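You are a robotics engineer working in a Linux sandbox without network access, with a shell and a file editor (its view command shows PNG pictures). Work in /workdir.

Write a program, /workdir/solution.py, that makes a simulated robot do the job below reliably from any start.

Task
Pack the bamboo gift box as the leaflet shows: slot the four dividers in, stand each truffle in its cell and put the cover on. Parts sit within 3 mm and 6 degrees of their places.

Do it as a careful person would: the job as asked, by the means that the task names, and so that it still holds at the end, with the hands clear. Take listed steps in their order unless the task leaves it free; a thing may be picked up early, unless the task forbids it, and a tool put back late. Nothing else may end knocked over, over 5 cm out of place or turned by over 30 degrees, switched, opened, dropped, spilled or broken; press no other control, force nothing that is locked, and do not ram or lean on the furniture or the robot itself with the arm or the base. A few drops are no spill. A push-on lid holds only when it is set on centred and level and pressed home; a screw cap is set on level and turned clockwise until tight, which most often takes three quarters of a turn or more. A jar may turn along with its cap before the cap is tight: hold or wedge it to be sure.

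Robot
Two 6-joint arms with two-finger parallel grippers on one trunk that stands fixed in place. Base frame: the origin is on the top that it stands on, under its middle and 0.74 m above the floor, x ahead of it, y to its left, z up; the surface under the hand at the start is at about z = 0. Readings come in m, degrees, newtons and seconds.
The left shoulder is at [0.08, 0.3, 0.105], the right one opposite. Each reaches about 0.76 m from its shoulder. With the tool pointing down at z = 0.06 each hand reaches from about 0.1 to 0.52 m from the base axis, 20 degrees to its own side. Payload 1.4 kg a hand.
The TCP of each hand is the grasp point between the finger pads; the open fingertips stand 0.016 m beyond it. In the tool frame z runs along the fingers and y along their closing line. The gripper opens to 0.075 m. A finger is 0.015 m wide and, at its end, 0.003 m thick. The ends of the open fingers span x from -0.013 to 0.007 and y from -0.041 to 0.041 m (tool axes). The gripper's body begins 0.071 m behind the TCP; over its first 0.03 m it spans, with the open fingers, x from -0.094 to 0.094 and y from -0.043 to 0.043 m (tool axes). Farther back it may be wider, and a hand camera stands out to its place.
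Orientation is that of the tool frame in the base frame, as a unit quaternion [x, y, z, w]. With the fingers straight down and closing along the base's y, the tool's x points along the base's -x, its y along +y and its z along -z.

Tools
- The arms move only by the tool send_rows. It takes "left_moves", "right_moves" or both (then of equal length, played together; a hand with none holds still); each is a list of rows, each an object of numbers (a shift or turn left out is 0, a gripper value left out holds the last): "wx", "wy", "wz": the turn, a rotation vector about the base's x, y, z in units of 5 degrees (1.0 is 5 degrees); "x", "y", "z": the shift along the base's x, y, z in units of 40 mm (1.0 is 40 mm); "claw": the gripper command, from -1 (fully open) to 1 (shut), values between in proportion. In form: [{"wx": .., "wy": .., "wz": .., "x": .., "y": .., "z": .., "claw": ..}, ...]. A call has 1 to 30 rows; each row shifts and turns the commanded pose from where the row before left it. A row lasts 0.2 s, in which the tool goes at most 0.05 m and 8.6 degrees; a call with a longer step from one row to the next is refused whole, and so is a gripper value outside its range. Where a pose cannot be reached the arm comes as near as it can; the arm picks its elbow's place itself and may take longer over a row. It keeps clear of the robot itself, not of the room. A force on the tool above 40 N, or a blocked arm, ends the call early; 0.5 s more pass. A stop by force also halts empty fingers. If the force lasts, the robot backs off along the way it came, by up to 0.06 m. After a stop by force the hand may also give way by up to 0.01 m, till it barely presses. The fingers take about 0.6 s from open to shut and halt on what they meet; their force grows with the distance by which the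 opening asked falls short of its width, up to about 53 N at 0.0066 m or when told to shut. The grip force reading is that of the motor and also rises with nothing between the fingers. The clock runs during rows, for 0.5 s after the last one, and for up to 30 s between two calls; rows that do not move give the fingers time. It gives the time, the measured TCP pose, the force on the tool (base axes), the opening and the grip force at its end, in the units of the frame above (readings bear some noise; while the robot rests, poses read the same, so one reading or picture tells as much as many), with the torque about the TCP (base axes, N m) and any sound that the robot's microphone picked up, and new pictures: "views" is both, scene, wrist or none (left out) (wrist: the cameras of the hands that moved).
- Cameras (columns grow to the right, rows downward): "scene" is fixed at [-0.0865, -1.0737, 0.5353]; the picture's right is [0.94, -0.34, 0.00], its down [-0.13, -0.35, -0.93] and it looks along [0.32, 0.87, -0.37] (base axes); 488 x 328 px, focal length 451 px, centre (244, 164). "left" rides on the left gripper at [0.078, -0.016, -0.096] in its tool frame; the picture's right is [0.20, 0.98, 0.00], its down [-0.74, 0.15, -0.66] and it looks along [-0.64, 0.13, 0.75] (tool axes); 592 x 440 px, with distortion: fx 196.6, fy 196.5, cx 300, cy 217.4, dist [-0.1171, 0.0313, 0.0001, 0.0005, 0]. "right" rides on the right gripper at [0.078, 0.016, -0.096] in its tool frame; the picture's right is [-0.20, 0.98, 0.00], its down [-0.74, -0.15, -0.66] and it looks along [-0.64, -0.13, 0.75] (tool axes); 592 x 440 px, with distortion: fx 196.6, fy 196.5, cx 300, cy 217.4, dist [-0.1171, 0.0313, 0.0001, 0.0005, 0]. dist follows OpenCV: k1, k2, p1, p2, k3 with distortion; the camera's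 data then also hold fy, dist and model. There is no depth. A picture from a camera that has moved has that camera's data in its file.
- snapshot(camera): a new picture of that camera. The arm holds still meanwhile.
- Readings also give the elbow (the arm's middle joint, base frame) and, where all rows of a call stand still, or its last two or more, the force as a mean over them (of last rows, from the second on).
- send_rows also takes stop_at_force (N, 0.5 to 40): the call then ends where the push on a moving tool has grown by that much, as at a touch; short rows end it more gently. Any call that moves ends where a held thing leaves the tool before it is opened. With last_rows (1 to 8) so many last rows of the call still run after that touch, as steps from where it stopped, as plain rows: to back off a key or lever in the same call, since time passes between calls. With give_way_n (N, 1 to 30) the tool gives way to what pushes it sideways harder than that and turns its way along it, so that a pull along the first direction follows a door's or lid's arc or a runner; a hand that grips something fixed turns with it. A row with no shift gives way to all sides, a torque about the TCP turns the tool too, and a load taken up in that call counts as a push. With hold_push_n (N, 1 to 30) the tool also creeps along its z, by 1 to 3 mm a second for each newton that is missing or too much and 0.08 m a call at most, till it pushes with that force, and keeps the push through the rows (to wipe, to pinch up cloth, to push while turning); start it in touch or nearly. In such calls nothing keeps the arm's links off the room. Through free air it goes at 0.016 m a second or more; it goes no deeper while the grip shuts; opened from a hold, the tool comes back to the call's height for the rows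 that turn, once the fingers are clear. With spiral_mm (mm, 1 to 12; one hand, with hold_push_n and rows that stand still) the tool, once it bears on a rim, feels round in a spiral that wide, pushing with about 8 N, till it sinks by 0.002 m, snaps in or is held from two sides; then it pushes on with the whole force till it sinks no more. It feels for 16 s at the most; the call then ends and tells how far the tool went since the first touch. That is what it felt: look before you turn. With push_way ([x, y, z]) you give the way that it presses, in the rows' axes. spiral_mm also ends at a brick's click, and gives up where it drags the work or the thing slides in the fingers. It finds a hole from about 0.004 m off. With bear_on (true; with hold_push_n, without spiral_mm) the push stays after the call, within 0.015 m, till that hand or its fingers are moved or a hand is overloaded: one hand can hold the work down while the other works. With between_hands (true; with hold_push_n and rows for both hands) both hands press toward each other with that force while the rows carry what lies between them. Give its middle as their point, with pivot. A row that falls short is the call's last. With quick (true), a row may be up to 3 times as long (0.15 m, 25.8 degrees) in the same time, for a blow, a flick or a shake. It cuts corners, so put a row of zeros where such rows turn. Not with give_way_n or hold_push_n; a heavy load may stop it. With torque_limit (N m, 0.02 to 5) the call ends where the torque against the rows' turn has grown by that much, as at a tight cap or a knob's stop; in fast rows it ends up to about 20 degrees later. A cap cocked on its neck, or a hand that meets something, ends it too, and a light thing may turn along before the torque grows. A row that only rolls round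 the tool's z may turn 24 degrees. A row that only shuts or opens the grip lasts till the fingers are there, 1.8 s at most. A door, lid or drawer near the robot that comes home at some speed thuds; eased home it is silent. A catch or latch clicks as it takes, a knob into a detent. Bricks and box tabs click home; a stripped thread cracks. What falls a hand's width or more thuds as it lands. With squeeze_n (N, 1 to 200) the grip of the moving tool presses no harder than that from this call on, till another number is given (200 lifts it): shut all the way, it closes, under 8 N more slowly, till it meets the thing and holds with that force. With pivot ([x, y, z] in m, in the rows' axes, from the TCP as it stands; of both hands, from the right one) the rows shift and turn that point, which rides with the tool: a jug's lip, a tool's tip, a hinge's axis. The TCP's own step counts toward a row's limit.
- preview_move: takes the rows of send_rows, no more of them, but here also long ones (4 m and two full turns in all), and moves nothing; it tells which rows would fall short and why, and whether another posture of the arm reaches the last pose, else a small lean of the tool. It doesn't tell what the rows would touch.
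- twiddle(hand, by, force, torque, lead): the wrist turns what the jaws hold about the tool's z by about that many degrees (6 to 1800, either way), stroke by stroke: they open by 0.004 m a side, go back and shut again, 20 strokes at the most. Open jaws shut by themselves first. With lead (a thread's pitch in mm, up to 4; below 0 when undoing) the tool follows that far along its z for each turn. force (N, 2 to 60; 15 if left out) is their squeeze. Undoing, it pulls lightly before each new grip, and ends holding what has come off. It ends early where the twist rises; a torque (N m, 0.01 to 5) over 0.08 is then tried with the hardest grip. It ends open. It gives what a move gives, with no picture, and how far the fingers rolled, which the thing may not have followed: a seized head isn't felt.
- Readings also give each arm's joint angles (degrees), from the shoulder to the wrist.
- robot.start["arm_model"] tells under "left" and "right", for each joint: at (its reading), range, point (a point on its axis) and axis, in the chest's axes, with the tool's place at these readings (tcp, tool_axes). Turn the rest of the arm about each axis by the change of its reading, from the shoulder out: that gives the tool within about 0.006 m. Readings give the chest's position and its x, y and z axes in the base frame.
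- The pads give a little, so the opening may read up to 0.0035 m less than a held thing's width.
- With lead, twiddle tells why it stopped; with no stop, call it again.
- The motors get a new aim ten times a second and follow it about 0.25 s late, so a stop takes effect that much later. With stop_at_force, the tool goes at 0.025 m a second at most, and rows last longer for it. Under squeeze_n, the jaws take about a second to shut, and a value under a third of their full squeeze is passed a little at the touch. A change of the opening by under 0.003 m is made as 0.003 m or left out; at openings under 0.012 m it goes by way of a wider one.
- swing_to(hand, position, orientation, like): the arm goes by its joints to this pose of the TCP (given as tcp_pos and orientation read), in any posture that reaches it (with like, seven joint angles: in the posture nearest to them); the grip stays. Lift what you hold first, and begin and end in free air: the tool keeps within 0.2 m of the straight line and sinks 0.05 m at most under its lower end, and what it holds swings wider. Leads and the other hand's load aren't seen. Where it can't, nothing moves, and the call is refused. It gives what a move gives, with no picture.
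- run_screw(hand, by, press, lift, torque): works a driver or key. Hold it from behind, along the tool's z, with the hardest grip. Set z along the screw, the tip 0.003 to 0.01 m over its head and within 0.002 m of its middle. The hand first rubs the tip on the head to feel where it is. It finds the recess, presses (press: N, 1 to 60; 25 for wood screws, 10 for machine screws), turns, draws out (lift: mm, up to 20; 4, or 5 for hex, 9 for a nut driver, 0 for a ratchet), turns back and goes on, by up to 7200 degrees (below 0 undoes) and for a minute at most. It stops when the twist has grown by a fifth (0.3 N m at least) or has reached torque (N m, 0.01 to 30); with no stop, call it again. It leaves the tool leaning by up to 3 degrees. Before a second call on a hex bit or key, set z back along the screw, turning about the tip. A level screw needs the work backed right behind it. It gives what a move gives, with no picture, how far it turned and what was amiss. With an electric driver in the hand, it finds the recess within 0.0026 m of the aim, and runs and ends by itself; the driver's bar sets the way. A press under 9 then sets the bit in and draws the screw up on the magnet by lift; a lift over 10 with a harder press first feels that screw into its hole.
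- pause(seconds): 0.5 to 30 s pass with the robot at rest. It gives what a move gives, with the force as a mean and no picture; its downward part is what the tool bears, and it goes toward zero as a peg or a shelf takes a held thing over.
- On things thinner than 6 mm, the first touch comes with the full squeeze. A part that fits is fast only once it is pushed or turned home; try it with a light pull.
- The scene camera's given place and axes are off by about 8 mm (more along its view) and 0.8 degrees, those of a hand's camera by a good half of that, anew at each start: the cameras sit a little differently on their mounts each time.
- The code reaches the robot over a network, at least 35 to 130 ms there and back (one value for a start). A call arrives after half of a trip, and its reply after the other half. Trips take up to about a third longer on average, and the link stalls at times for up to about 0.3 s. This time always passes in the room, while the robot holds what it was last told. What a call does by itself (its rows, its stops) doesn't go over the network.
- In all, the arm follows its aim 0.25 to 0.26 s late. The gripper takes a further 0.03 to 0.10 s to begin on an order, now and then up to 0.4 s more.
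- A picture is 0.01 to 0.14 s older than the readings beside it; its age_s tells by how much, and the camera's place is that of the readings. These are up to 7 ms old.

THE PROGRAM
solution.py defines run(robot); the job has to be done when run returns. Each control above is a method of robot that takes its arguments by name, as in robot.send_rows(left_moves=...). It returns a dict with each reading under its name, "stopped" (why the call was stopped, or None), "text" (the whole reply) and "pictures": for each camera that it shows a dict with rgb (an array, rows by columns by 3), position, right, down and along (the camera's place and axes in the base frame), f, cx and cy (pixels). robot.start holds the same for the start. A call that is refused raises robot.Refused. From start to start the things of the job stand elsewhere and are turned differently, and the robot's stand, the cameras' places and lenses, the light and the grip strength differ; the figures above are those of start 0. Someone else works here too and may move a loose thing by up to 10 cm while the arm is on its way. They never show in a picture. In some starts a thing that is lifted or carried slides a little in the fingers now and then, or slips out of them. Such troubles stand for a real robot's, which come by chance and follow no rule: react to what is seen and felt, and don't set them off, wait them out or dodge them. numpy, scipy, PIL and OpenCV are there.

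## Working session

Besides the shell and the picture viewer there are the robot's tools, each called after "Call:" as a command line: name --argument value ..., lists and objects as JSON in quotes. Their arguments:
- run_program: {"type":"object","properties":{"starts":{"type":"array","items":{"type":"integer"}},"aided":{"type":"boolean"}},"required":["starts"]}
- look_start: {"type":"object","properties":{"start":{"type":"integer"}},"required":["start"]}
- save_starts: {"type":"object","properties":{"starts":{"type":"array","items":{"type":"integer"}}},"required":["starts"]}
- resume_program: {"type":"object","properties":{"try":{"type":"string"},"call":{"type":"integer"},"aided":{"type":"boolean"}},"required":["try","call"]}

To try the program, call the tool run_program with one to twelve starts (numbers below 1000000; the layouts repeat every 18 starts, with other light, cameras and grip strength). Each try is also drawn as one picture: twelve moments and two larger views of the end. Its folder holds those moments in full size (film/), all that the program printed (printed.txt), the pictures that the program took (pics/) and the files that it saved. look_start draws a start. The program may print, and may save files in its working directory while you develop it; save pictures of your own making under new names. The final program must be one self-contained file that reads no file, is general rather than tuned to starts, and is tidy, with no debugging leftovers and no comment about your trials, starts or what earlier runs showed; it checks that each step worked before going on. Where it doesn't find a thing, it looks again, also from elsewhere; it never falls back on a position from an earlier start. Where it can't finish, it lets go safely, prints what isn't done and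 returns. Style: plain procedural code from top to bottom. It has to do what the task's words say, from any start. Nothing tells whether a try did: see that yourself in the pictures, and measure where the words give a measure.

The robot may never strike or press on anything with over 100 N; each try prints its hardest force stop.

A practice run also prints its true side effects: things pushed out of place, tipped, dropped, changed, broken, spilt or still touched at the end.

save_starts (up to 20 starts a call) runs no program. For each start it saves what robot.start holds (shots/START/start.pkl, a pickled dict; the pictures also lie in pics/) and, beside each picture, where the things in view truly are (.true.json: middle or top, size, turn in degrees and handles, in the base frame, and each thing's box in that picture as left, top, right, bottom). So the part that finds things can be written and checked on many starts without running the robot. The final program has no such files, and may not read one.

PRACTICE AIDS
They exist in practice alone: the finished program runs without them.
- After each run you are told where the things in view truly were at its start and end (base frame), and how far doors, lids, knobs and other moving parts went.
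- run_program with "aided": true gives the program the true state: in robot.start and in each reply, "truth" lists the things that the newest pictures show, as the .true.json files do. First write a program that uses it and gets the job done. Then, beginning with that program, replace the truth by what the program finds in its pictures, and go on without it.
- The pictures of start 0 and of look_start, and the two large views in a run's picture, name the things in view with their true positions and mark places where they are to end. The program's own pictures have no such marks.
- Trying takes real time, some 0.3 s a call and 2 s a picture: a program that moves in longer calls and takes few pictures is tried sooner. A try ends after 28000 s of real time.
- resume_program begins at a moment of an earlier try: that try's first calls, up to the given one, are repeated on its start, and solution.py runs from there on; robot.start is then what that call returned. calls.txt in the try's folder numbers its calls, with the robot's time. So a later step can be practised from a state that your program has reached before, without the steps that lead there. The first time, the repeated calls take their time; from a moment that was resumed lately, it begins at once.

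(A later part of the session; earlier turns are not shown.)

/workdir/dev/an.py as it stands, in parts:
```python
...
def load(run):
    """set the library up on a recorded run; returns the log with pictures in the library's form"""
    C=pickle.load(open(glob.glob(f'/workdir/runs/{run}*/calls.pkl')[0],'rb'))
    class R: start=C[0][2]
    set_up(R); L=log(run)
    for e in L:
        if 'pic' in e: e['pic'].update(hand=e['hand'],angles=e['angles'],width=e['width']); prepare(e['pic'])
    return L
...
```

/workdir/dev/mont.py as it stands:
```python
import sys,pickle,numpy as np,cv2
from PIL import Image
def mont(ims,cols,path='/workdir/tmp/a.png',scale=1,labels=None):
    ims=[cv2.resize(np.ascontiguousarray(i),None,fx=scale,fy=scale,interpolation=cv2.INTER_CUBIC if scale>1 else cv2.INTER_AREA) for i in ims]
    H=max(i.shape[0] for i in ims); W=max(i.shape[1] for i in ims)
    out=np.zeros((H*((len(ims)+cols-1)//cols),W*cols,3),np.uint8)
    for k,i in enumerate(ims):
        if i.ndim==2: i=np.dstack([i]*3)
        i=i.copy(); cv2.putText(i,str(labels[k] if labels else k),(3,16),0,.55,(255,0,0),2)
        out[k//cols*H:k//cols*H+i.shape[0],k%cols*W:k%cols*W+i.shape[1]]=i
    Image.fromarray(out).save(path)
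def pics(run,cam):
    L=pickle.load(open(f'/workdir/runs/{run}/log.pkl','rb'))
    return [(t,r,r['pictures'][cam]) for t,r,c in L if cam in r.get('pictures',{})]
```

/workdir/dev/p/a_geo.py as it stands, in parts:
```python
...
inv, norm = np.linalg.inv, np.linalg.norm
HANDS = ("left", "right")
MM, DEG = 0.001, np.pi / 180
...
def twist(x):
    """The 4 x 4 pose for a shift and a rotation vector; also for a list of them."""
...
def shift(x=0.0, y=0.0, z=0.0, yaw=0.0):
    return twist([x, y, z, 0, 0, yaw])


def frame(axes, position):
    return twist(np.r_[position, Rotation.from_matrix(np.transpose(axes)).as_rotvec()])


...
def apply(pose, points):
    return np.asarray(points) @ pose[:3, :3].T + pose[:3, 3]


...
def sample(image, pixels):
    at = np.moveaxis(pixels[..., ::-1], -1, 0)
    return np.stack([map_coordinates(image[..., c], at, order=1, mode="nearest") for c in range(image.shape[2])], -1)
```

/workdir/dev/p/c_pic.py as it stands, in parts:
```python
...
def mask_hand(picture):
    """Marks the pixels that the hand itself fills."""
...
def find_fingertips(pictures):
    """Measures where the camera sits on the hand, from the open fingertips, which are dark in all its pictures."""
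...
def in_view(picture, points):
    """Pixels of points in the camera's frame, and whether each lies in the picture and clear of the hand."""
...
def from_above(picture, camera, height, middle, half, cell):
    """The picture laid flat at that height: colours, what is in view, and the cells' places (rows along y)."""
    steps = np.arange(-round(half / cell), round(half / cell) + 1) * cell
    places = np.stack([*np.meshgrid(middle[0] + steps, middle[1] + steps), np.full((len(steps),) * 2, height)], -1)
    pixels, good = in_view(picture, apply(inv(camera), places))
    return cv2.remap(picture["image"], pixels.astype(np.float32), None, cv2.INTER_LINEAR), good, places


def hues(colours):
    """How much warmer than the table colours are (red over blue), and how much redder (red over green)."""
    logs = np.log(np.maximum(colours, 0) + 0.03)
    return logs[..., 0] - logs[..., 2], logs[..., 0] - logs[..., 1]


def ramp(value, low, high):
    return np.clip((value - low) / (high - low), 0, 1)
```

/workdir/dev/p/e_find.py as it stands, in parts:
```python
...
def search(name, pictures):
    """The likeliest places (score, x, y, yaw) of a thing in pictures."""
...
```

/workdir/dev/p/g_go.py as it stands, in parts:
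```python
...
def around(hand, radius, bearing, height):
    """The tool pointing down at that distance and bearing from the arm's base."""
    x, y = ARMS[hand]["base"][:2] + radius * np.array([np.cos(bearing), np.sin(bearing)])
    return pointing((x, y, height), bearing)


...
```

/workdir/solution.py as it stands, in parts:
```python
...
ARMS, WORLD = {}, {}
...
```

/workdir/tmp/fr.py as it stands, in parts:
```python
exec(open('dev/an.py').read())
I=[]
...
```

```bash
cd /workdir; cat > dev/p/f_truffle.py <<'E'
# ---------------------------------------------------------------- seeing truffles
# A truffle is a dict of its kind, its middle and its axis (from foot to top).

KINDS = ("pink", "white", "dark")
HALF_HEIGHT, DOT = 14 * MM, 13.2 * MM
PROFILE = np.array([(12, -14), (13, -2), (12.3, 5), (11.2, 8.8), (8.6, 11.5), (4.5, 13.1), (2, 13.8)]) * MM
SKIN = np.array([(r * np.cos(a), r * np.sin(a), z) for r, z in PROFILE for a in np.arange(36) * 10 * DEG])
UP = np.array([0, 0, 1.0])
GRAIN, PATCH = 0.5 * MM, 76


def axis_for(tilt, yaw):
    return np.array([np.sin(tilt) * np.cos(yaw), np.sin(tilt) * np.sin(yaw), np.cos(tilt)])


def tilt_of(axis):
    return np.arccos(np.clip(axis[2], -1, 1))


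def along(axis, position):
    """A pose whose z runs along the axis."""
    side = np.cross(axis, np.eye(3)[np.argmin(np.abs(axis))])
    return frame([side / norm(side), np.cross(axis, side) / norm(side), axis], position)


def blur(image, mm):
    return cv2.GaussianBlur(image.astype(np.float32), (0, 0), mm)


def ring_mean(image, inner, outer):
    steps = np.arange(-int(outer), int(outer) + 1)
    radius = np.hypot(*np.meshgrid(steps, steps))
    ring = ((radius >= inner) & (radius <= outer)).astype(np.float32)
    return cv2.filter2D(image.astype(np.float32), -1, ring / ring.sum())


def body_evidence(kind, colours):
    """From 0 to 1: how much colours look like that chocolate."""
    (warm, red), bright = hues(colours), colours.mean(-1)
    if kind == "pink":
        return ramp(red, 0.15, 0.3) * ramp(red - warm, -0.05, 0.1)
    if kind == "dark":
        return ramp(bright, 0.55, 0.4) * ramp(warm, -0.15, -0.02) * ramp(warm - red, 0.25, 0.1)
    return ramp(bright, 0.45, 0.7) * ramp(warm, -0.03, 0.05) * ramp(red, 0.14, 0.07)


def dot_evidence(kind, colours, per_mm):
    """From 0 to 1: how much each place looks like the dot on that chocolate."""
    middle, ring = blur(colours, 1.1 * per_mm), ring_mean(colours, 5.5 * per_mm, 7.5 * per_mm)
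    if kind == "pink":
        return ramp(hues(ring)[1] - hues(middle)[1], 0.08, 0.25) * ramp(middle[..., 1] - ring[..., 1], 0.05, 0.2)
    if kind == "dark":
        return ramp((middle - ring) @ [1, 0.5, -1.5] / (ring.mean(-1) + 0.3), 0.15, 0.6)
    return ramp(1 - middle[..., 1] / (ring[..., 1] + 0.01), 0.15, 0.45) * ramp(hues(middle)[1] - hues(ring)[1], 0.03, 0.15)


def patch_at(picture, point):
    """The picture as a camera would take it that looks straight at the point."""
    camera = camera_of(picture)
    distance = norm(point - camera[:3, 3])
    view = along((point - camera[:3, 3]) / distance, camera[:3, 3])
    steps = np.arange(-PATCH, PATCH + 1) * GRAIN
    pixels, good = in_view(picture, apply(inv(camera) @ view, np.stack(np.meshgrid(steps, steps, distance), -1)[:, :, 0]))
    colours = np.maximum(cv2.remap(picture["image"], pixels.astype(np.float32), None, cv2.INTER_CUBIC), 0)
    smooth = blur(colours, 0.7)
    mixed = np.dstack([smooth.mean(2), 1.5 * (smooth[..., 0] - smooth[..., 2]), 1.5 * (smooth[..., 0] - smooth[..., 1])])
    change = np.stack(np.gradient(mixed, axis=(1, 0)), -1) * distance / picture["f"] / GRAIN
    return dict(view=view, distance=distance, colours=colours, good=good, change=change, level=smooth.mean(2) + 0.2)


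def in_patch(patch, points):
    points = apply(inv(patch["view"]), points)
    return points[..., :2] / points[..., 2:] * patch["distance"] / GRAIN + PATCH


def contour(patch, middle, axis):
    """Points along a truffle's outline in the patch, and their outward normals."""
    hull = cv2.convexHull(in_patch(patch, apply(along(axis, middle), SKIN)).astype(np.float32))[:, 0]
    hull = np.vstack([hull, hull[:1]])
    length = np.r_[0, np.cumsum(norm(np.diff(hull, axis=0), axis=1))]
    points = np.transpose([np.interp(np.arange(48) / 48 * length[-1], length, column) for column in hull.T])
    normals = (np.roll(points, -1, 0) - np.roll(points, 1, 0))[:, ::-1] * [1, -1]
    return points, normals / norm(normals, axis=1, keepdims=True)


def facing(patch, axis):
    return -axis @ patch["view"][:3, 2]


def match_truffle(patch, kind, middle, axes, reach):
    """The best (score, middle, axis) among these axes and all places across the view within reach of the middle."""
    reach, ways = int(reach / GRAIN), np.array([(np.cos(a), np.sin(a)) for a in np.arange(12) * 15 * DEG])
    steps = norm(patch["change"] @ ways.T, axis=2) / patch["level"][..., None]
    edges = np.where(patch["good"][..., None], ramp(steps - np.roll(steps, 6, 2), 0.008, 0.06), 0.25)
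    edges = [blur(cv2.dilate(edges[..., k], np.ones((2, 2))), 1) for k in range(12)]
    body = blur(np.where(patch["good"], body_evidence(kind, patch["colours"]), 0.3), 1)
    dot = cv2.dilate(dot_evidence(kind, patch["colours"], MM / GRAIN) * patch["good"], np.ones((3, 3)))

    def mean_at(images, points):
        corners = np.clip(np.round(points).astype(int) - reach, 0, 2 * (PATCH - reach))
        return np.mean([image[v:v + 2 * reach + 1, u:u + 2 * reach + 1] for image, (u, v) in zip(images, corners)], 0)

    found = []
    for k, axis in enumerate(axes):
        points, normals = contour(patch, middle, axis)
        turns = np.round(np.arctan2(normals[:, 1], normals[:, 0]) / (15 * DEG)).astype(int) % 12
        score = mean_at([edges[turn] for turn in turns], points) + 0.06 * (k == 0)
        score += 0.5 * (mean_at([body] * 24, (points - 7 * normals)[::2]) - mean_at([body] * 24, (points + 7 * normals)[::2]))
        shows = ramp(facing(patch, axis), -0.1, 0.3)
        score += 0.5 * shows * mean_at([dot], [in_patch(patch, middle + DOT * axis)]) + 0.15 * (1 - shows)
        v, u = np.unravel_index(score.argmax(), score.shape)
        found.append((score[v, u], middle + patch["view"][:3, :2] @ [u - reach, v - reach] * GRAIN, axis))
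    return max(found, key=lambda one: one[0])


def dot_in(patch, kind, guess):
    """The middle of the dot near the guess, or None."""
    places = np.stack(np.meshgrid(*[np.arange(2 * PATCH + 1)] * 2), -1)
    fits = dot_evidence(kind, patch["colours"], MM / GRAIN) * (norm(places - guess, axis=2) < 7) * patch["good"]
    if fits.max() < 0.5:
        return None
    at = np.average(places.reshape(-1, 2), 0, fits.ravel() ** 4)
    for _ in range(3):
        radius = norm(places - at, axis=2) * GRAIN / MM
        ground = np.median(patch["colours"][(radius > 5) & (radius < 6.5)], 0)
        step = np.median(patch["colours"][radius < 2.5], 0) - ground
        share = ramp((patch["colours"] - ground) @ step / (step @ step + 1e-6), 0.3, 0.6) * (radius < 5.5)
        at = np.average(places.reshape(-1, 2), 0, share.ravel() + 1e-9)
    return at


def refine_truffle(patch, kind, middle, axis, anchor, firmness, tilt_sigma):
    """Fits middle and axis to the outline and the dot; firmness (3 x 3) holds the middle to the anchor."""
    dot = dot_in(patch, kind, in_patch(patch, middle + DOT * axis)) if facing(patch, axis) > 0.35 else None
    start, x, offsets = along(axis, middle), np.zeros(5), np.arange(-4, 4.1, 0.5)
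    pixel = patch["distance"] / 0.15

    def pose_for(x):
        return start @ twist(np.r_[x, 0])

    for _ in range(3):
        points, normals = contour(patch, pose_for(x)[:3, 3], pose_for(x)[:3, 2])
        across = points[:, None] + normals[:, None] * offsets[:, None]
        change = sample(patch["change"].reshape(*patch["good"].shape, 6), across).reshape(48, -1, 3, 2)
        steps = norm(np.einsum("nkcd,nd->nkc", change, normals), axis=2)
        rows, at = np.arange(48), 1 + (steps * np.exp(-offsets ** 2 / 24))[:, 1:-1].argmax(1)
        low, top, high = (steps[rows, at + k] for k in (-1, 0, 1))
        found = offsets[at] + np.clip(0.25 * (low - high) / np.minimum(low - 2 * top + high, -1e-9), -0.5, 0.5)
        level, good = sample(np.dstack([patch["level"], patch["good"]]), across).transpose(2, 0, 1)
        weights = ramp(top / level[:, 8], 0.01, 0.08) * (good.min(1) > 0.9) / pixel

        def supports(x):
            return (in_patch(patch, apply(pose_for(x), SKIN)) @ normals.T).max(0)

        def misses(x):
            pose = pose_for(x)
            spot = [] if dot is None else (in_patch(patch, pose[:3, 3] + DOT * pose[:3, 2]) - dot) / (0.3 * pixel)
            return np.r_[(supports(x) - wanted) * weights / 1.2, spot, firmness @ (pose[:3, 3] - anchor), x[3:] / tilt_sigma]

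        wanted = supports(x) + found
        x = least_squares(misses, x, loss="soft_l1", f_scale=0.7, x_scale=[MM] * 3 + [0.1] * 2, max_nfev=8).x
    return pose_for(x)[:3, 3], pose_for(x)[:3, 2]


POSTURES = [UP] + [axis_for(tilt * DEG, yaw * DEG) for tilt, step in ((22, 45), (86, 15)) for yaw in range(0, 360, step)]


def see_truffle(picture, kind, near, reach=16 * MM, height_sigma=5 * MM):
    """The truffle of that kind that rests near a place, or None."""
    patch = patch_at(picture, near)
    score, middle, axis = match_truffle(patch, kind, near, POSTURES, reach)
    if score < 0.6:
        return None
    eye, firmness = patch["view"][:3, 3], np.diag([10, 10, 1 / height_sigma])
    middle = eye + (middle - eye) * (near - eye)[2] / (middle - eye)[2]
    middle, axis = refine_truffle(patch, kind, middle, axis, near, firmness, 0.4)
    if tilt_of(axis) < 10 * DEG:
        middle, axis = refine_truffle(patch, kind, middle, UP, near, firmness, 1e-3)
    score = match_truffle(patch, kind, middle, [axis], MM)[0]
    return dict(kind=kind, middle=middle, axis=axis, score=score) if score > 0.75 else None
E
cat > tmp/tt.py <<'E'
exec(open('dev/an.py').read())
import time
L=load('008'); C=pickle.load(open(glob.glob('runs/008*/calls.pkl')[0],'rb')); T=[t for t in C[0][2]['truth'] if 'truffle' in t['name']]
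for h in HANDS: find_fingertips([e['pic'] for e in L if e['tag']=='survey' and e['hand']==h])
camera_of=lambda p:p['cam']
I=[]; rng=np.random.default_rng(0)
for e in L:
    if e['tag']!='truffle': continue
    p=e['pic']; p['cam']=e['cam']; mask_hand(p); t=min(T,key=lambda t:norm(t['centre']-e['c'])); k=t['name'].split()[0]; t0=time.time()
    near=np.r_[e['c'][:2]+rng.normal(0,.004,2),.017]; r=see_truffle(p,k,near)
    if r is None: print(k,None); continue
    print(k,'%.2f'%r['score'],(r['middle']-e['c'])*1e3,'%.0f %.0f'%(tilt_of(r['axis'])/DEG,np.arctan2(*r['axis'][1::-1])/DEG),'%.2fs'%(time.time()-t0),[o for o in KINDS if o!=k and see_truffle(p,o,near)])
    P=patch_at(p,r['middle']); im=cv2.resize((np.clip(P['colours']/1.4,0,1)**.7*255).astype(np.uint8),None,fx=2,fy=2,interpolation=cv2.INTER_CUBIC)
    for u in list(contour(P,r['middle'],r['axis'])[0][::2])+[in_patch(P,r['middle']+DOT*r['axis'])]: cv2.circle(im,tuple((u*2+.5).round().astype(int)),1,(0,255,255),-1)
    I.append(im[70:236,70:236])
mont(I,8)
E
python tmp/tt.py
```

```text
dark 2.02 [ 0.3  3.6 -0.6] 0 -142 0.12s ['pink', 'white']
dark 1.98 [ 1.8  3.6 -1.3] 0 -147 0.12s ['pink', 'white']
dark 1.99 [1.5 2.1 0.2] 0 -112 0.11s ['pink', 'white']
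dark 2.03 [-1.2 -2.5  2.9] 0 -118 0.12s ['pink', 'white']
dark 1.99 [-3.  -0.8  2.1] 0 -98 0.12s ['pink']
dark 2.03 [-0.7 -2.5  3. ] 0 -57 0.12s ['pink', 'white']
dark 1.65 [-0.   3.2  3.4] 90 -89 0.07s ['pink', 'white']
dark 1.44 [1.2 2.5 0.5] 89 -88 0.07s ['pink', 'white']
dark 1.82 [ 1.5 -0.2 -2.7] 88 -89 0.09s ['pink', 'white']
dark 2.05 [ 1.  -1.7 -2.3] 0 -165 0.13s ['pink', 'white']
dark 1.97 [ 3.1 -1.3 -4.6] 0 -153 0.12s ['pink', 'white']
dark 2.00 [ 1.  -3.  -1.3] 0 -62 0.12s ['pink', 'white']
white 1.54 [ 0.7 -3.  -1. ] 0 78 0.12s ['pink', 'dark']
white 1.42 [-0.1 -2.3  0.5] 0 139 0.13s ['pink', 'dark']
white 1.54 [-0.3 -2.5  0.2] 0 146 0.12s ['pink', 'dark']
white 1.51 [ 3.   3.  -0.6] 0 79 0.12s ['pink', 'dark']
white 1.80 [ 4.2  3.7 -1.4] 0 119 0.12s ['pink', 'dark']
white 1.51 [ 2.7  1.4 -0.1] 0 123 0.12s ['pink', 'dark']
white 1.66 [ 1.5 -3.3 -1.5] 0 126 0.12s ['pink', 'dark']
white 1.65 [ 1.9 -2.5 -1.5] 0 140 0.12s ['pink', 'dark']
white 1.54 [ 2.7 -5.2 -0.7] 0 61 0.10s []
pink 2.06 [ 0.2 -2.1 -0.7] 0 -135 0.11s ['white', 'dark']
pink 2.06 [ 0.8 -1.8 -0.7] 0 -164 0.10s ['white', 'dark']
pink 2.06 [ 0.7 -3.8 -0. ] 0 -101 0.11s ['white', 'dark']
```

View /workdir/tmp/a.png

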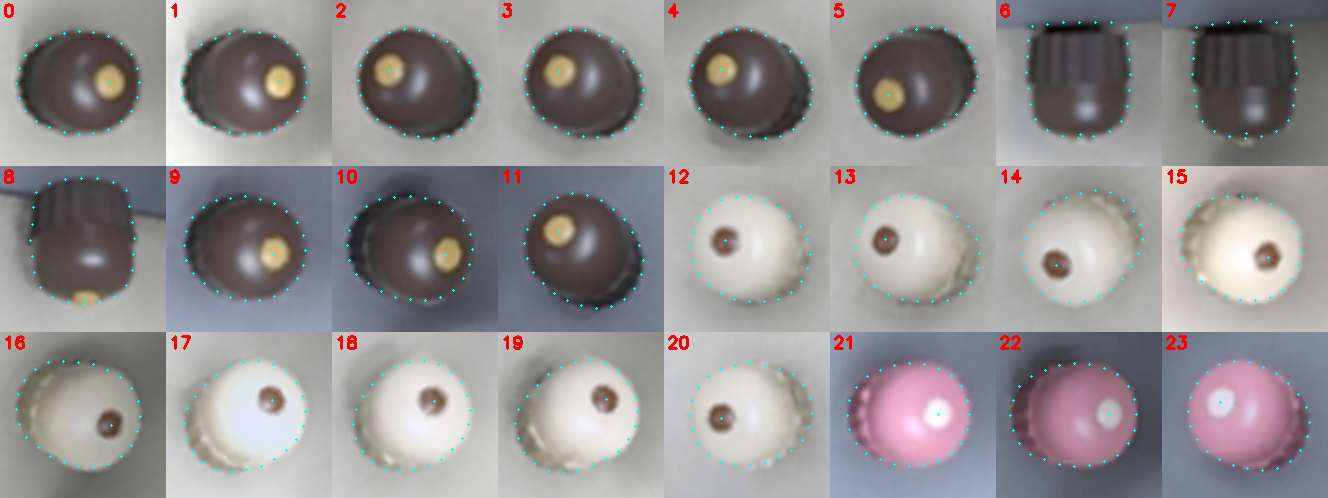

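```bash
cd /workdir/dev; python - <<'E'
s=open('p/f_truffle.py').read()
a=s.index('def see_truffle')
s=s[:a]+'''def see_truffle(picture, kind, near, firmness=np.diag([10, 10, 200]), axes=POSTURES, reach=16 * MM):
    """The truffle of that kind near a place, or None; firmness (1 / m) tells how well the place is known."""
    patch = patch_at(picture, near)
    score, middle, axis = match_truffle(patch, kind, near, axes, reach)
    if score < 0.6:
        return None
    way = middle - patch["view"][:3, 3]
    middle = middle + way * (firmness @ way) @ (firmness @ (near - middle)) / norm(firmness @ way) ** 2
    middle, axis = refine_truffle(patch, kind, middle, axis, near, firmness, 0.4)
    usual = axes[0] @ axis > np.cos(10 * DEG)
    if usual:
        middle, axis = refine_truffle(patch, kind, middle, axes[0], near, firmness, 1e-3)
    points, normals = contour(patch, middle, axis)
    inner = sample(np.dstack([body_evidence(kind, patch["colours"]) * patch["good"], patch["good"]]), points - 8 * normals)
    score = match_truffle(patch, kind, middle, [axis], MM)[0]
    if score < 0.8 or inner[:, 0].sum() < 0.35 * inner[:, 1].sum() + 1:
        return None
    return dict(kind=kind, middle=middle, axis=axis, score=score)


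def truffle_hints(picture):
    """Places in a picture that look somewhat like a truffle: (strength, kind, place)."""
    camera = camera_of(picture)
    colours, good, places = from_above(picture, camera, 20 * MM, camera[:2, 3], 0.3, 1.5 * MM)
    distance = norm(places - camera[:3, 3], axis=-1)
    good &= (distance < 0.38) & ~behind_leaflet(camera[:3, 3], places)
    good &= (norm(places[..., :2], axis=-1) > 0.06) & (places[..., 0] > 0.02)
    hints = []
    for kind in KINDS:
        body = body_evidence(kind, colours) * good
        strength = ring_mean(body, 0, 6) - 1.3 * ring_mean(body, 14, 18)
        if kind == "white":
            strength = np.maximum(strength, 0.9 * dot_evidence(kind, colours, 1 / 1.5) * (ring_mean(colours.mean(2), 4, 6) > 0.5))
        strength = blur(strength * good, 1)
        peaks = (strength == cv2.dilate(strength, np.ones((17, 17)))) & (strength > 0.25)
        hints += [(value - far, kind, place - 3 * MM * UP)
                  for value, far, place in zip(strength[peaks], distance[peaks], places[peaks])]
    return hints


def spot_truffles(pictures):
    """All truffles that the pictures show, the surest first."""
    found = []
    hints = [(*hint, picture) for picture in pictures for hint in truffle_hints(picture)]
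    for _, kind, place, picture in sorted(hints, key=lambda hint: -hint[0])[:150]:
        if any(norm(place - one["middle"]) < 22 * MM and one["score"] > 1.3 for one in found):
            continue
        truffle = see_truffle(picture, kind, place)
        if truffle:
            rivals = [one for one in found if norm((truffle["middle"] - one["middle"])[:2]) < 21 * MM]
            if all(one["score"] < truffle["score"] for one in rivals):
                found = [one for one in found if not any(one is rival for rival in rivals)] + [truffle]
    return sorted(found, key=lambda one: -one["score"])
'''
open('p/f_truffle.py','w').write(s)
s=open('p/e_find.py').read()
s+='''

def find_leaflet(pictures):
    """The leaflet leans back; its z runs up the sheet from the middle of its foot."""
    _, x, y, yaw = search("leaflet", pictures)[0]
    WORLD["leaflet"] = shift(x, y, 0, yaw) @ twist([0, 0, 0, 0, 25 * DEG, 0])


def behind_leaflet(eye, points):
    eye, points = apply(inv(WORLD["leaflet"]), eye), apply(inv(WORLD["leaflet"]), points)
    crossing = eye + (points - eye) * np.clip(eye[0] / (eye[0] - points[..., :1] + 1e-9), 0, 1)
    return (points[..., 0] > -8 * MM) & (np.abs(crossing[..., 1]) < 0.225)
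'''
open('p/e_find.py','w').write(s)
E
cd ..; cat > tmp/sp.py <<'E'
exec(open('dev/an.py').read())
import time
for run in sys.argv[1:]:
    L=load(run); C=pickle.load(open(glob.glob(f'runs/{run}*/calls.pkl')[0],'rb')); T=[t for t in C[0][2]['truth'] if 'truffle' in t['name']]
    P=[e['pic'] for e in L[:14]]; WORLD['state']=L[14]['state']
    for h in HANDS: find_fingertips([p for p in P if p['hand']==h])
    b=[t for t in C[0][2]['truth'] if 'gift' in t['name']][0]; off=np.r_[WORLD['state'][96:98]-b['centre'][:2],0]
    find_leaflet(P); t0=time.time(); F=spot_truffles(P); print(run,'%.1fs'%(time.time()-t0),sum(len(truffle_hints(p)) for p in P),'hints')
    for f in F:
        t=min(T,key=lambda t:norm(t['centre']+off-f['middle'])); print(' ',f['kind'],'%.2f'%f['score'],f['middle']*1e3,'%.0f'%(tilt_of(f['axis'])/DEG),'|',t['name'][:5],t['tilt'],(f['middle']-off-t['centre'])*1e3)
E
python tmp/sp.py 009_start22 009_start3
```

```text
009_start22 8.8s 270 hints
  white 2.04 [ 206.8 -239.2   23. ] 0 | white 0 [-0.1 -1.6  3. ]
  dark 2.00 [396.1 -66.4  10.7] 0 | dark  0 [ 2.2  1.2 -3.3]
  dark 1.97 [147.5  14.8  14.4] 0 | dark  0 [-1.4 -0.6  0.4]
  dark 1.96 [451.4  44.6  13.3] 0 | dark  0 [ 0.5  1.2 -0.7]
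  pink 1.91 [461.  -21.3  13.2] 0 | pink  0 [ 1.2  0.2 -0.8]
  white 1.86 [ 203.1 -180.4   23.4] 0 | white 0 [ 0.3 -3.8  3.4]
  white 1.73 [ 299.1 -292.4   20.4] 0 | white 0 [ 0.2 -1.8  0.4]
  white 1.71 [335.4 -41.3   4.8] 0 | white 0 [ 2.5  4.3 -9.2]
  dark 1.71 [439.6 146.4   1.7] 12 | dark  0 [  2.7  -2.1 -12.3]
  white 1.17 [304.7 295.4  12.9] 88 | dark  0 [-132.2  147.    -1.1]
  white 1.14 [311.4 389.9  12.3] 75 | dark  0 [-125.5  241.5   -1.7]
  white 1.14 [305.3 339.   16.6] 99 | dark  0 [-131.6  190.5    2.6]
  dark 1.02 [304.3 266.8  15.9] 92 | dark  0 [-132.6  118.4    1.9]
  dark 0.92 [223.8 261.9  23.1] 90 | dark  0 [-213.1  113.5    9.1]
  white 0.91 [208.4 364.9  15.6] 27 | dark  0 [-228.5  216.5    1.6]
  dark 0.86 [541.5 232.4  11.1] 92 | dark  0 [104.7  84.   -2.9]
  white 0.82 [457.7 390.9  18. ] 76 | dark  0 [ 20.8 242.4   4. ]
  dark 0.81 [442.2  21.3  18.3] 15 | dark  0 [ -8.6 -22.1   4.3]
009_start3 9.8s 293 hints
  pink 2.06 [ 289.5 -258.1   24.4] 0 | pink  0 [-2.2 -1.3  4.4]
  dark 2.01 [ 292.5 -313.7   21.3] 0 | dark  0 [-0.2 -1.   1.3]
  dark 1.93 [198.3  31.2  12. ] 0 | dark  0 [-1.4 -2.1 -2. ]
  white 1.71 [ 210.4 -141.8   11.9] 0 | white 0 [ 0.7 -0.  -2.1]
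  dark 1.66 [ 477.9 -235.6   14.2] 12 | dark  0 [-2.8 -1.8  0.2]
  white 1.53 [ 419.5 -407.9   16.6] 0 | white 0 [-0.2  0.9  2.6]
  dark 1.40 [ 334.4 -382.2   13.7] 80 | dark  84 [-4.4 -1.5  0.7]
  white 1.36 [136.5  26.3  23.1] 0 | white 0 [ 0.8 -2.9  9.1]
  white 1.31 [ 170.3 -296.8   17.9] 0 | white 0 [-0.4 -2.   3.9]
  dark 1.22 [266.2 251.   18.4] 82 | dark  0 [ 66.5 217.7   4.4]
  white 1.16 [305.8 156.6  -6. ] 57 | dark  0 [106.1 123.4 -20. ]
  dark 1.15 [260.2 202.7  17.7] 88 | dark  0 [ 60.5 169.5   3.7]
  dark 1.10 [264.8 226.4  14.8] 88 | dark  0 [ 65.1 193.2   0.8]
  white 1.00 [340.5 216.   14.7] 53 | dark  0 [140.8 182.7   0.7]
  white 0.99 [255.3 158.5  25. ] 58 | dark  0 [ 55.6 125.3  11. ]
  white 0.95 [326.1 175.7  15.7] 79 | dark  0 [126.4 142.4   1.7]
  white 0.80 [247.1 186.2  20.3] 86 | dark  0 [ 47.4 153.    6.3]
```

```bash
cd /workdir; ls; ls dev dev/p; wc -l dev/p/* dev/*.py; cat dev/p/a_geo.py dev/p/b_arm.py
```

```text
dev
pics
runs
shots
solution.py
start0
tmp
dev:
aid.py
an.py
build.py
dbg.py
e1.py
e2.py
e3.py
e4.py
e5.py
e6.py
explib.py
geo.py
kin.py
mock.py
mont.py
p
track.py

dev/p:
a_geo.py
b_arm.py
c_pic.py
d_track.py
e_find.py
f_truffle.py
g_go.py
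   83 dev/p/a_geo.py
  216 dev/p/b_arm.py
   85 dev/p/c_pic.py
  147 dev/p/d_track.py
  121 dev/p/e_find.py
  220 dev/p/f_truffle.py
   84 dev/p/g_go.py
   44 dev/aid.py
   27 dev/an.py
    3 dev/build.py
   38 dev/dbg.py
   24 dev/e1.py
   22 dev/e2.py
   21 dev/e3.py
   24 dev/e4.py
   32 dev/e5.py
   14 dev/e6.py
   44 dev/explib.py
   39 dev/geo.py
   25 dev/kin.py
   25 dev/mock.py
   14 dev/mont.py
  100 dev/track.py
 1452 total
import cv2
import numpy as np
from scipy.ndimage import gaussian_filter1d, map_coordinates, maximum_filter1d
from scipy.optimize import least_squares
from scipy.spatial.transform import Rotation

inv, norm = np.linalg.inv, np.linalg.norm
HANDS = ("left", "right")
MM, DEG = 0.001, np.pi / 180


class Trouble(Exception):
    """A step that can't be carried through."""


# ---------------------------------------------------------------- poses and cameras

def twist(x):
    """The 4 x 4 pose for a shift and a rotation vector; also for a list of them."""
    x = np.asarray(x, float)
    pose = np.zeros(x.shape[:-1] + (4, 4))
    pose[..., :3, :3] = Rotation.from_rotvec(x[..., 3:]).as_matrix()
    pose[..., :3, 3], pose[..., 3, 3] = x[..., :3], 1
    return pose


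def untwist(pose):
    return np.concatenate([pose[..., :3, 3], Rotation.from_matrix(pose[..., :3, :3]).as_rotvec()], -1)


def shift(x=0.0, y=0.0, z=0.0, yaw=0.0):
    return twist([x, y, z, 0, 0, yaw])


def frame(axes, position):
    return twist(np.r_[position, Rotation.from_matrix(np.transpose(axes)).as_rotvec()])


def pointing(position, yaw, lean=0.0):
    """A tool pose with the fingers down; they lean toward the direction yaw, away from the camera."""
    return shift(*position, yaw) @ twist([0, 0, 0, 0, np.pi - lean, 0])


def apply(pose, points):
    return np.asarray(points) @ pose[:3, :3].T + pose[:3, 3]


def adjoint(pose):
    turn = pose[:3, :3]
    return np.block([[turn, np.cross(pose[:3, 3], turn.T).T], [np.zeros((3, 3)), turn]])


def yaw_of(pose):
    return np.arctan2(pose[1, 0], pose[0, 0])


def wrap(angle, period=2 * np.pi):
    return (angle + period / 2) % period - period / 2


def project(picture, points):
    """Pixels of points that are given in the camera's frame."""
    depth = np.maximum(points[..., 2], MM)
    x, y = points[..., 0] / depth, points[..., 1] / depth
    k1, k2, p1, p2, k3 = picture["dist"]
    r = np.minimum(x * x + y * y, 6)
    gain = 1 + r * (k1 + r * (k2 + r * k3))
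    return np.stack([picture["cx"] + picture["f"] * (x * gain + 2 * p1 * x * y + p2 * (r + 2 * x * x)),
                     picture["cy"] + picture["fy"] * (y * gain + 2 * p2 * x * y + p1 * (r + 2 * y * y))], -1)


def rays(picture, pixels):
    """Unit directions through pixels, in the camera's frame."""
    lens = np.array([[picture["f"], 0, picture["cx"]], [0, picture["fy"], picture["cy"]], [0, 0, 1]])
    flat = cv2.undistortPointsIter(np.reshape(pixels, (-1, 1, 2)).astype(float), lens,
                                   np.array(picture["dist"], float), None, None, (3, 50, 1e-9))[:, 0]
    way = np.c_[flat, np.ones(len(flat))]
    return way / norm(way, axis=1, keepdims=True)


def sample(image, pixels):
    at = np.moveaxis(pixels[..., ::-1], -1, 0)
    return np.stack([map_coordinates(image[..., c], at, order=1, mode="nearest") for c in range(image.shape[2])], -1)
# ---------------------------------------------------------------- arms and their errors
# One Kalman filter holds how each link of each arm truly sits, and where box, stand and cover lie on the table.

JOINTS = [0, 1, 3, 4, 5, 6]
ERRORS = {"left": slice(0, 48), "right": slice(48, 96)}
PLACES = {"box": slice(96, 99), "stand": slice(99, 102), "cover": slice(102, 105)}
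PLAY = np.r_[[0.6 * MM] * 3, [0.2 * DEG] * 3]
FRICTION = np.array([0.05, 0.1, 0.1, 0.5, 0.3, 0.5]) * DEG
ARMS, WORLD = {}, {}


def tool_reading(reply, hand):
    return twist(np.r_[reply[hand + "_tcp_pos"], Rotation.from_quat(reply[hand + "_orientation"]).as_rotvec()])


def camera_reading(picture):
    return frame([picture["right"], picture["down"], picture["along"]], picture["position"])


def set_up(robot):
    WORLD.update(robot=robot, state=np.zeros(105), spread=np.eye(105), found=set())
    for hand in HANDS:
        model, start = robot.start["arm_model"][hand], robot.start
        points = np.add(model["point"], start["chest position"])[JOINTS]
        axes = np.array(model["axis"])[JOINTS]
        mount = inv(tool_reading(start, hand)) @ camera_reading(start["pictures"][hand])
        ARMS[hand] = dict(
            base=points[0], steps=[shift(*step) for step in np.diff(points, axis=0, prepend=0)],
            axes=axes / norm(axes, axis=1, keepdims=True),
            tool=frame(model["tool_axes"], np.add(model["tcp"], start["chest position"]) - points[-1]),
            limits=(np.array(model["range"]) - np.c_[model["at"]])[JOINTS] * DEG,
            mount=mount, eye=mount, angles=np.zeros(6), aim=np.zeros(6), sag=np.zeros(6))
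        sigma = np.tile(np.r_[[4 * MM] * 3, [0.02] * 3], (8, 1))
        sigma[0], sigma[3, 4], sigma[5, 5] = np.r_[[12 * MM] * 3, [0.01] * 3], 0.07, 0.05
        sigma[6], sigma[7] = np.r_[[5 * MM] * 3, [0.007] * 3], PLAY
        WORLD["spread"][ERRORS[hand], ERRORS[hand]] = np.diag(sigma.ravel() ** 2)
    note(robot.start)


def note(reply):
    """Takes over a reply's readings."""
    WORLD["reply"] = reply
    for hand, arm in ARMS.items():
        arm["angles"] = solve(hand, tool_reading(reply, hand), true=False, angles=arm["angles"])[0][0]
        arm["width"] = reply[hand + "_grip_width"]
    return reply


def links(hand, angles=None, true=True):
    """Frames of the six joints, the camera (twice) and the tool: as they truly lie, or as they are read."""
    arm = ARMS[hand]
    angles = arm["angles"] if angles is None else angles
    errors = twist(WORLD["state"][ERRORS[hand]].reshape(8, 6) * true)
    pose, frames = np.tile(np.eye(4), angles.shape[:-1] + (1, 1)), []
    for j in range(6):
        frames.append(pose @ arm["steps"][j] @ errors[j])
        pose = frames[-1] @ twist(angles[..., j, None] * np.r_[0, 0, 0, arm["axes"][j]])
    camera = pose @ arm["tool"] @ arm["mount"] @ errors[6] @ errors[7]
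    return frames + [camera, camera, camera @ inv(arm["eye" if true else "mount"])]


def tool_pose(hand):
    return links(hand)[-1]


def solve(hand, goals, true=True, angles=None):
    """Joint angles for tool poses, and how far each set stays within the joints' ranges (below 0: out of reach)."""
    arm, goals = ARMS[hand], np.reshape(goals, (-1, 4, 4))
    if angles is None:
        angles = np.zeros((len(goals), 6))
        wrist = goals[:, :3, 3] - 0.15 * goals[:, :3, 2] - arm["base"]
        angles[:, 0] = np.arctan2(wrist[:, 1], wrist[:, 0]) * arm["axes"][0, 2]
        angles[:, 5] = wrap(np.arctan2(-goals[:, 0, 1], goals[:, 1, 1]) - angles[:, 0] * arm["axes"][0, 2])
        angles[:, 5] *= arm["axes"][5, 2]
    angles = np.array(angles, ndmin=2)
    for _ in range(30):
        frames = links(hand, angles, true)
        tool = frames[-1]
        miss = np.c_[(goals - tool)[:, :3, 3], untwist(goals @ inv(tool))[:, 3:]]
        if np.abs(miss).max() < 1e-5:
            break
        axes = np.stack([frames[j][:, :3, :3] @ arm["axes"][j] for j in range(6)], 1)
        levers = np.stack([(tool - frames[j])[:, :3, 3] for j in range(6)], 1)
        slope = np.concatenate([np.cross(axes, levers), axes], 2)
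        step = np.linalg.solve(slope @ slope.transpose(0, 2, 1) + 1e-5 * np.eye(6), slope @ miss[..., None])[..., 0]
        angles = wrap(angles + step / np.maximum(1, np.abs(step).max(1, keepdims=True) / 0.4))
    margin = np.minimum(angles - arm["limits"][:, 0], arm["limits"][:, 1] - angles).min(1)
    return angles, np.where(np.abs(miss).max(1) < MM, margin, -1)


def place_of(name):
    x, y, yaw = WORLD["state"][PLACES[name]]
    return shift(x, y, 0, yaw)


def loosen(name, distance, angle):
    """Allows for a thing having been moved."""
    WORLD["spread"][PLACES[name], PLACES[name]] += np.diag([distance, distance, angle]) ** 2


def camera_of(picture):
    return links(picture["hand"], picture["angles"])[7]


def expect(picture, name):
    """A thing's pose as the picture should show it, and how that depends on the filter's state."""
    frames, place = links(picture["hand"], picture["angles"]), place_of(name)
    slope = np.zeros((6, 105))
    slope[:, ERRORS[picture["hand"]]] = np.hstack([-adjoint(inv(place) @ link) for link in frames[:8]])
    slope[:, PLACES[name]] = adjoint(shift(yaw=-yaw_of(place)))[:, [0, 1, 5]]
    return inv(frames[7]) @ place, slope


def renew_play(hand):
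    """The last of an arm's errors is the play of its joints, which is new after each move."""
    play = slice(ERRORS[hand].stop - 6, ERRORS[hand].stop)
    WORLD["state"][play] = WORLD["spread"][play] = WORLD["spread"][:, play] = 0
    WORLD["spread"][play, play] = np.diag(PLAY ** 2)


def learn(picture, name, seen, weight):
    """Corrects the filter by a thing's pose as a picture shows it."""
    before, spread = WORLD["state"], WORLD["spread"]
    noise = inv(weight + np.eye(6))
    for _ in range(3):
        expected, slope = expect(picture, name)
        gain = spread @ slope.T @ inv(slope @ spread @ slope.T + noise)
        WORLD["state"] = before + gain @ (untwist(inv(expected) @ seen) + slope @ (WORLD["state"] - before))
    keep = np.eye(105) - gain @ slope
    WORLD["spread"] = keep @ spread @ keep.T + gain @ noise @ gain.T


# ---------------------------------------------------------------- moving

def bearing_of(hand, point):
    x, y = point[:2] - ARMS[hand]["base"][:2]
    return np.arctan2(y, x)


def eased(hand, goal):
    """The pose, leaned outward as far as the arm needs in order to reach it."""
    bearing = bearing_of(hand, goal[:3, 3])
    leans = np.outer(np.arange(0, 50, 3) * DEG, [0, 0, 0, np.sin(bearing), -np.cos(bearing), 0])
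    goals = shift(*goal[:3, 3]) @ twist(leans) @ shift(*-goal[:3, 3]) @ goal
    return goals[np.argmax(solve(hand, goals)[1] > 3 * DEG)]


def way_to(hand, start, end, stride):
    """Tool poses from one posture to another, as they are read; the way curves round the arm's base."""
    poses, base = links(hand, np.linspace(start, end, 41), true=False)[-1], ARMS[hand]["base"]
    x, y, z = (poses[[0, -1], :3, 3] - base).T
    radius, bearing, height = np.linspace(*np.c_[np.hypot(x, y), np.arctan2(y, x), z], 41).T
    places = base + np.c_[radius * np.cos(bearing), radius * np.sin(bearing), height]
    steps = np.c_[norm(np.diff(places, axis=0), axis=1) / stride,
                  norm(untwist(poses[1:] @ inv(poses[:-1]))[:, 3:], axis=1) / (6 * DEG)]
    shares = np.linspace(0, 1, int(40 * steps.max()) + 2)[1:]
    poses = links(hand, start + np.outer(shares, end - start), true=False)[-1]
    poses[:, :3, 3] = np.transpose([np.interp(shares * 40, np.arange(41), column) for column in places.T])
    return poses


def rows_along(poses):
    steps = np.c_[np.diff(poses[:, :3, 3], axis=0) / (40 * MM), untwist(poses[1:] @ inv(poses[:-1]))[:, 3:] / (5 * DEG)]
    return [dict(zip(("x", "y", "z", "wx", "wy", "wz"), map(float, step))) for step in steps]


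def send(hand, rows, **options):
    for first in range(0, len(rows), 30):
        reply = note(WORLD["robot"].send_rows(**{hand + "_moves": rows[first:first + 30]}, **options))
        if reply["stopped"]:
            break
    return reply


def step_to(hand, goal, stride, **options):
    """One pass toward a true tool pose. Each joint is led on by as much as its friction holds it back."""
    arm = ARMS[hand]
    (end,), (margin,) = solve(hand, goal)
    if margin < 0:
        raise Trouble("a pose is out of the %s arm's reach" % hand)
    lead = arm["sag"] + FRICTION * np.tanh((end - arm["angles"]) / (0.2 * DEG))
    poses = way_to(hand, arm["angles"] + lead, end + lead, stride)
    aim = links(hand, arm["aim"], true=False)[-1]
    if norm(arm["aim"] - arm["angles"] - lead) > 2.2 * DEG:
        poses = np.concatenate([way_to(hand, arm["aim"], arm["angles"] + lead, 20 * MM), poses])
    reply = send(hand, rows_along(np.concatenate([[aim], poses])) + [{"x": 0.0}], **options)
    if reply["stopped"] or "out of reach" in reply["text"]:
        arm["aim"] = arm["angles"] + arm["sag"]
    else:
        arm["aim"] = end + lead
        arm["sag"] = arm["sag"] + 0.5 * np.clip(end - arm["angles"], -0.5 * DEG, 0.5 * DEG)
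    return reply


def off_by(hand, goal):
    """How far the tool is from a pose; a turn counts about as much as it moves the end of a divider."""
    miss = untwist(inv(tool_pose(hand)) @ goal)
    return max(norm(miss[:2]), abs(miss[2]) / 1.5, 0.06 * norm(miss[3:]))


def move(hand, goal, within=1.0, stride=35 * MM, **options):
    """Moves to a true tool pose, and corrects up to four times till the tool is within that distance of it."""
    for _ in range(5):
        reply = step_to(hand, goal, stride, **options)
        if reply["stopped"] or off_by(hand, goal) < within:
            break
    return reply


def claw_for(width):
    return float(np.clip(1 - (width - 0.7 * MM) / (37.5 * MM), -1, 1))


def grip(hand, width, squeeze=200):
    send(hand, [{"claw": claw_for(width)}] * 2, squeeze_n=squeeze)
    return ARMS[hand]["width"]
```

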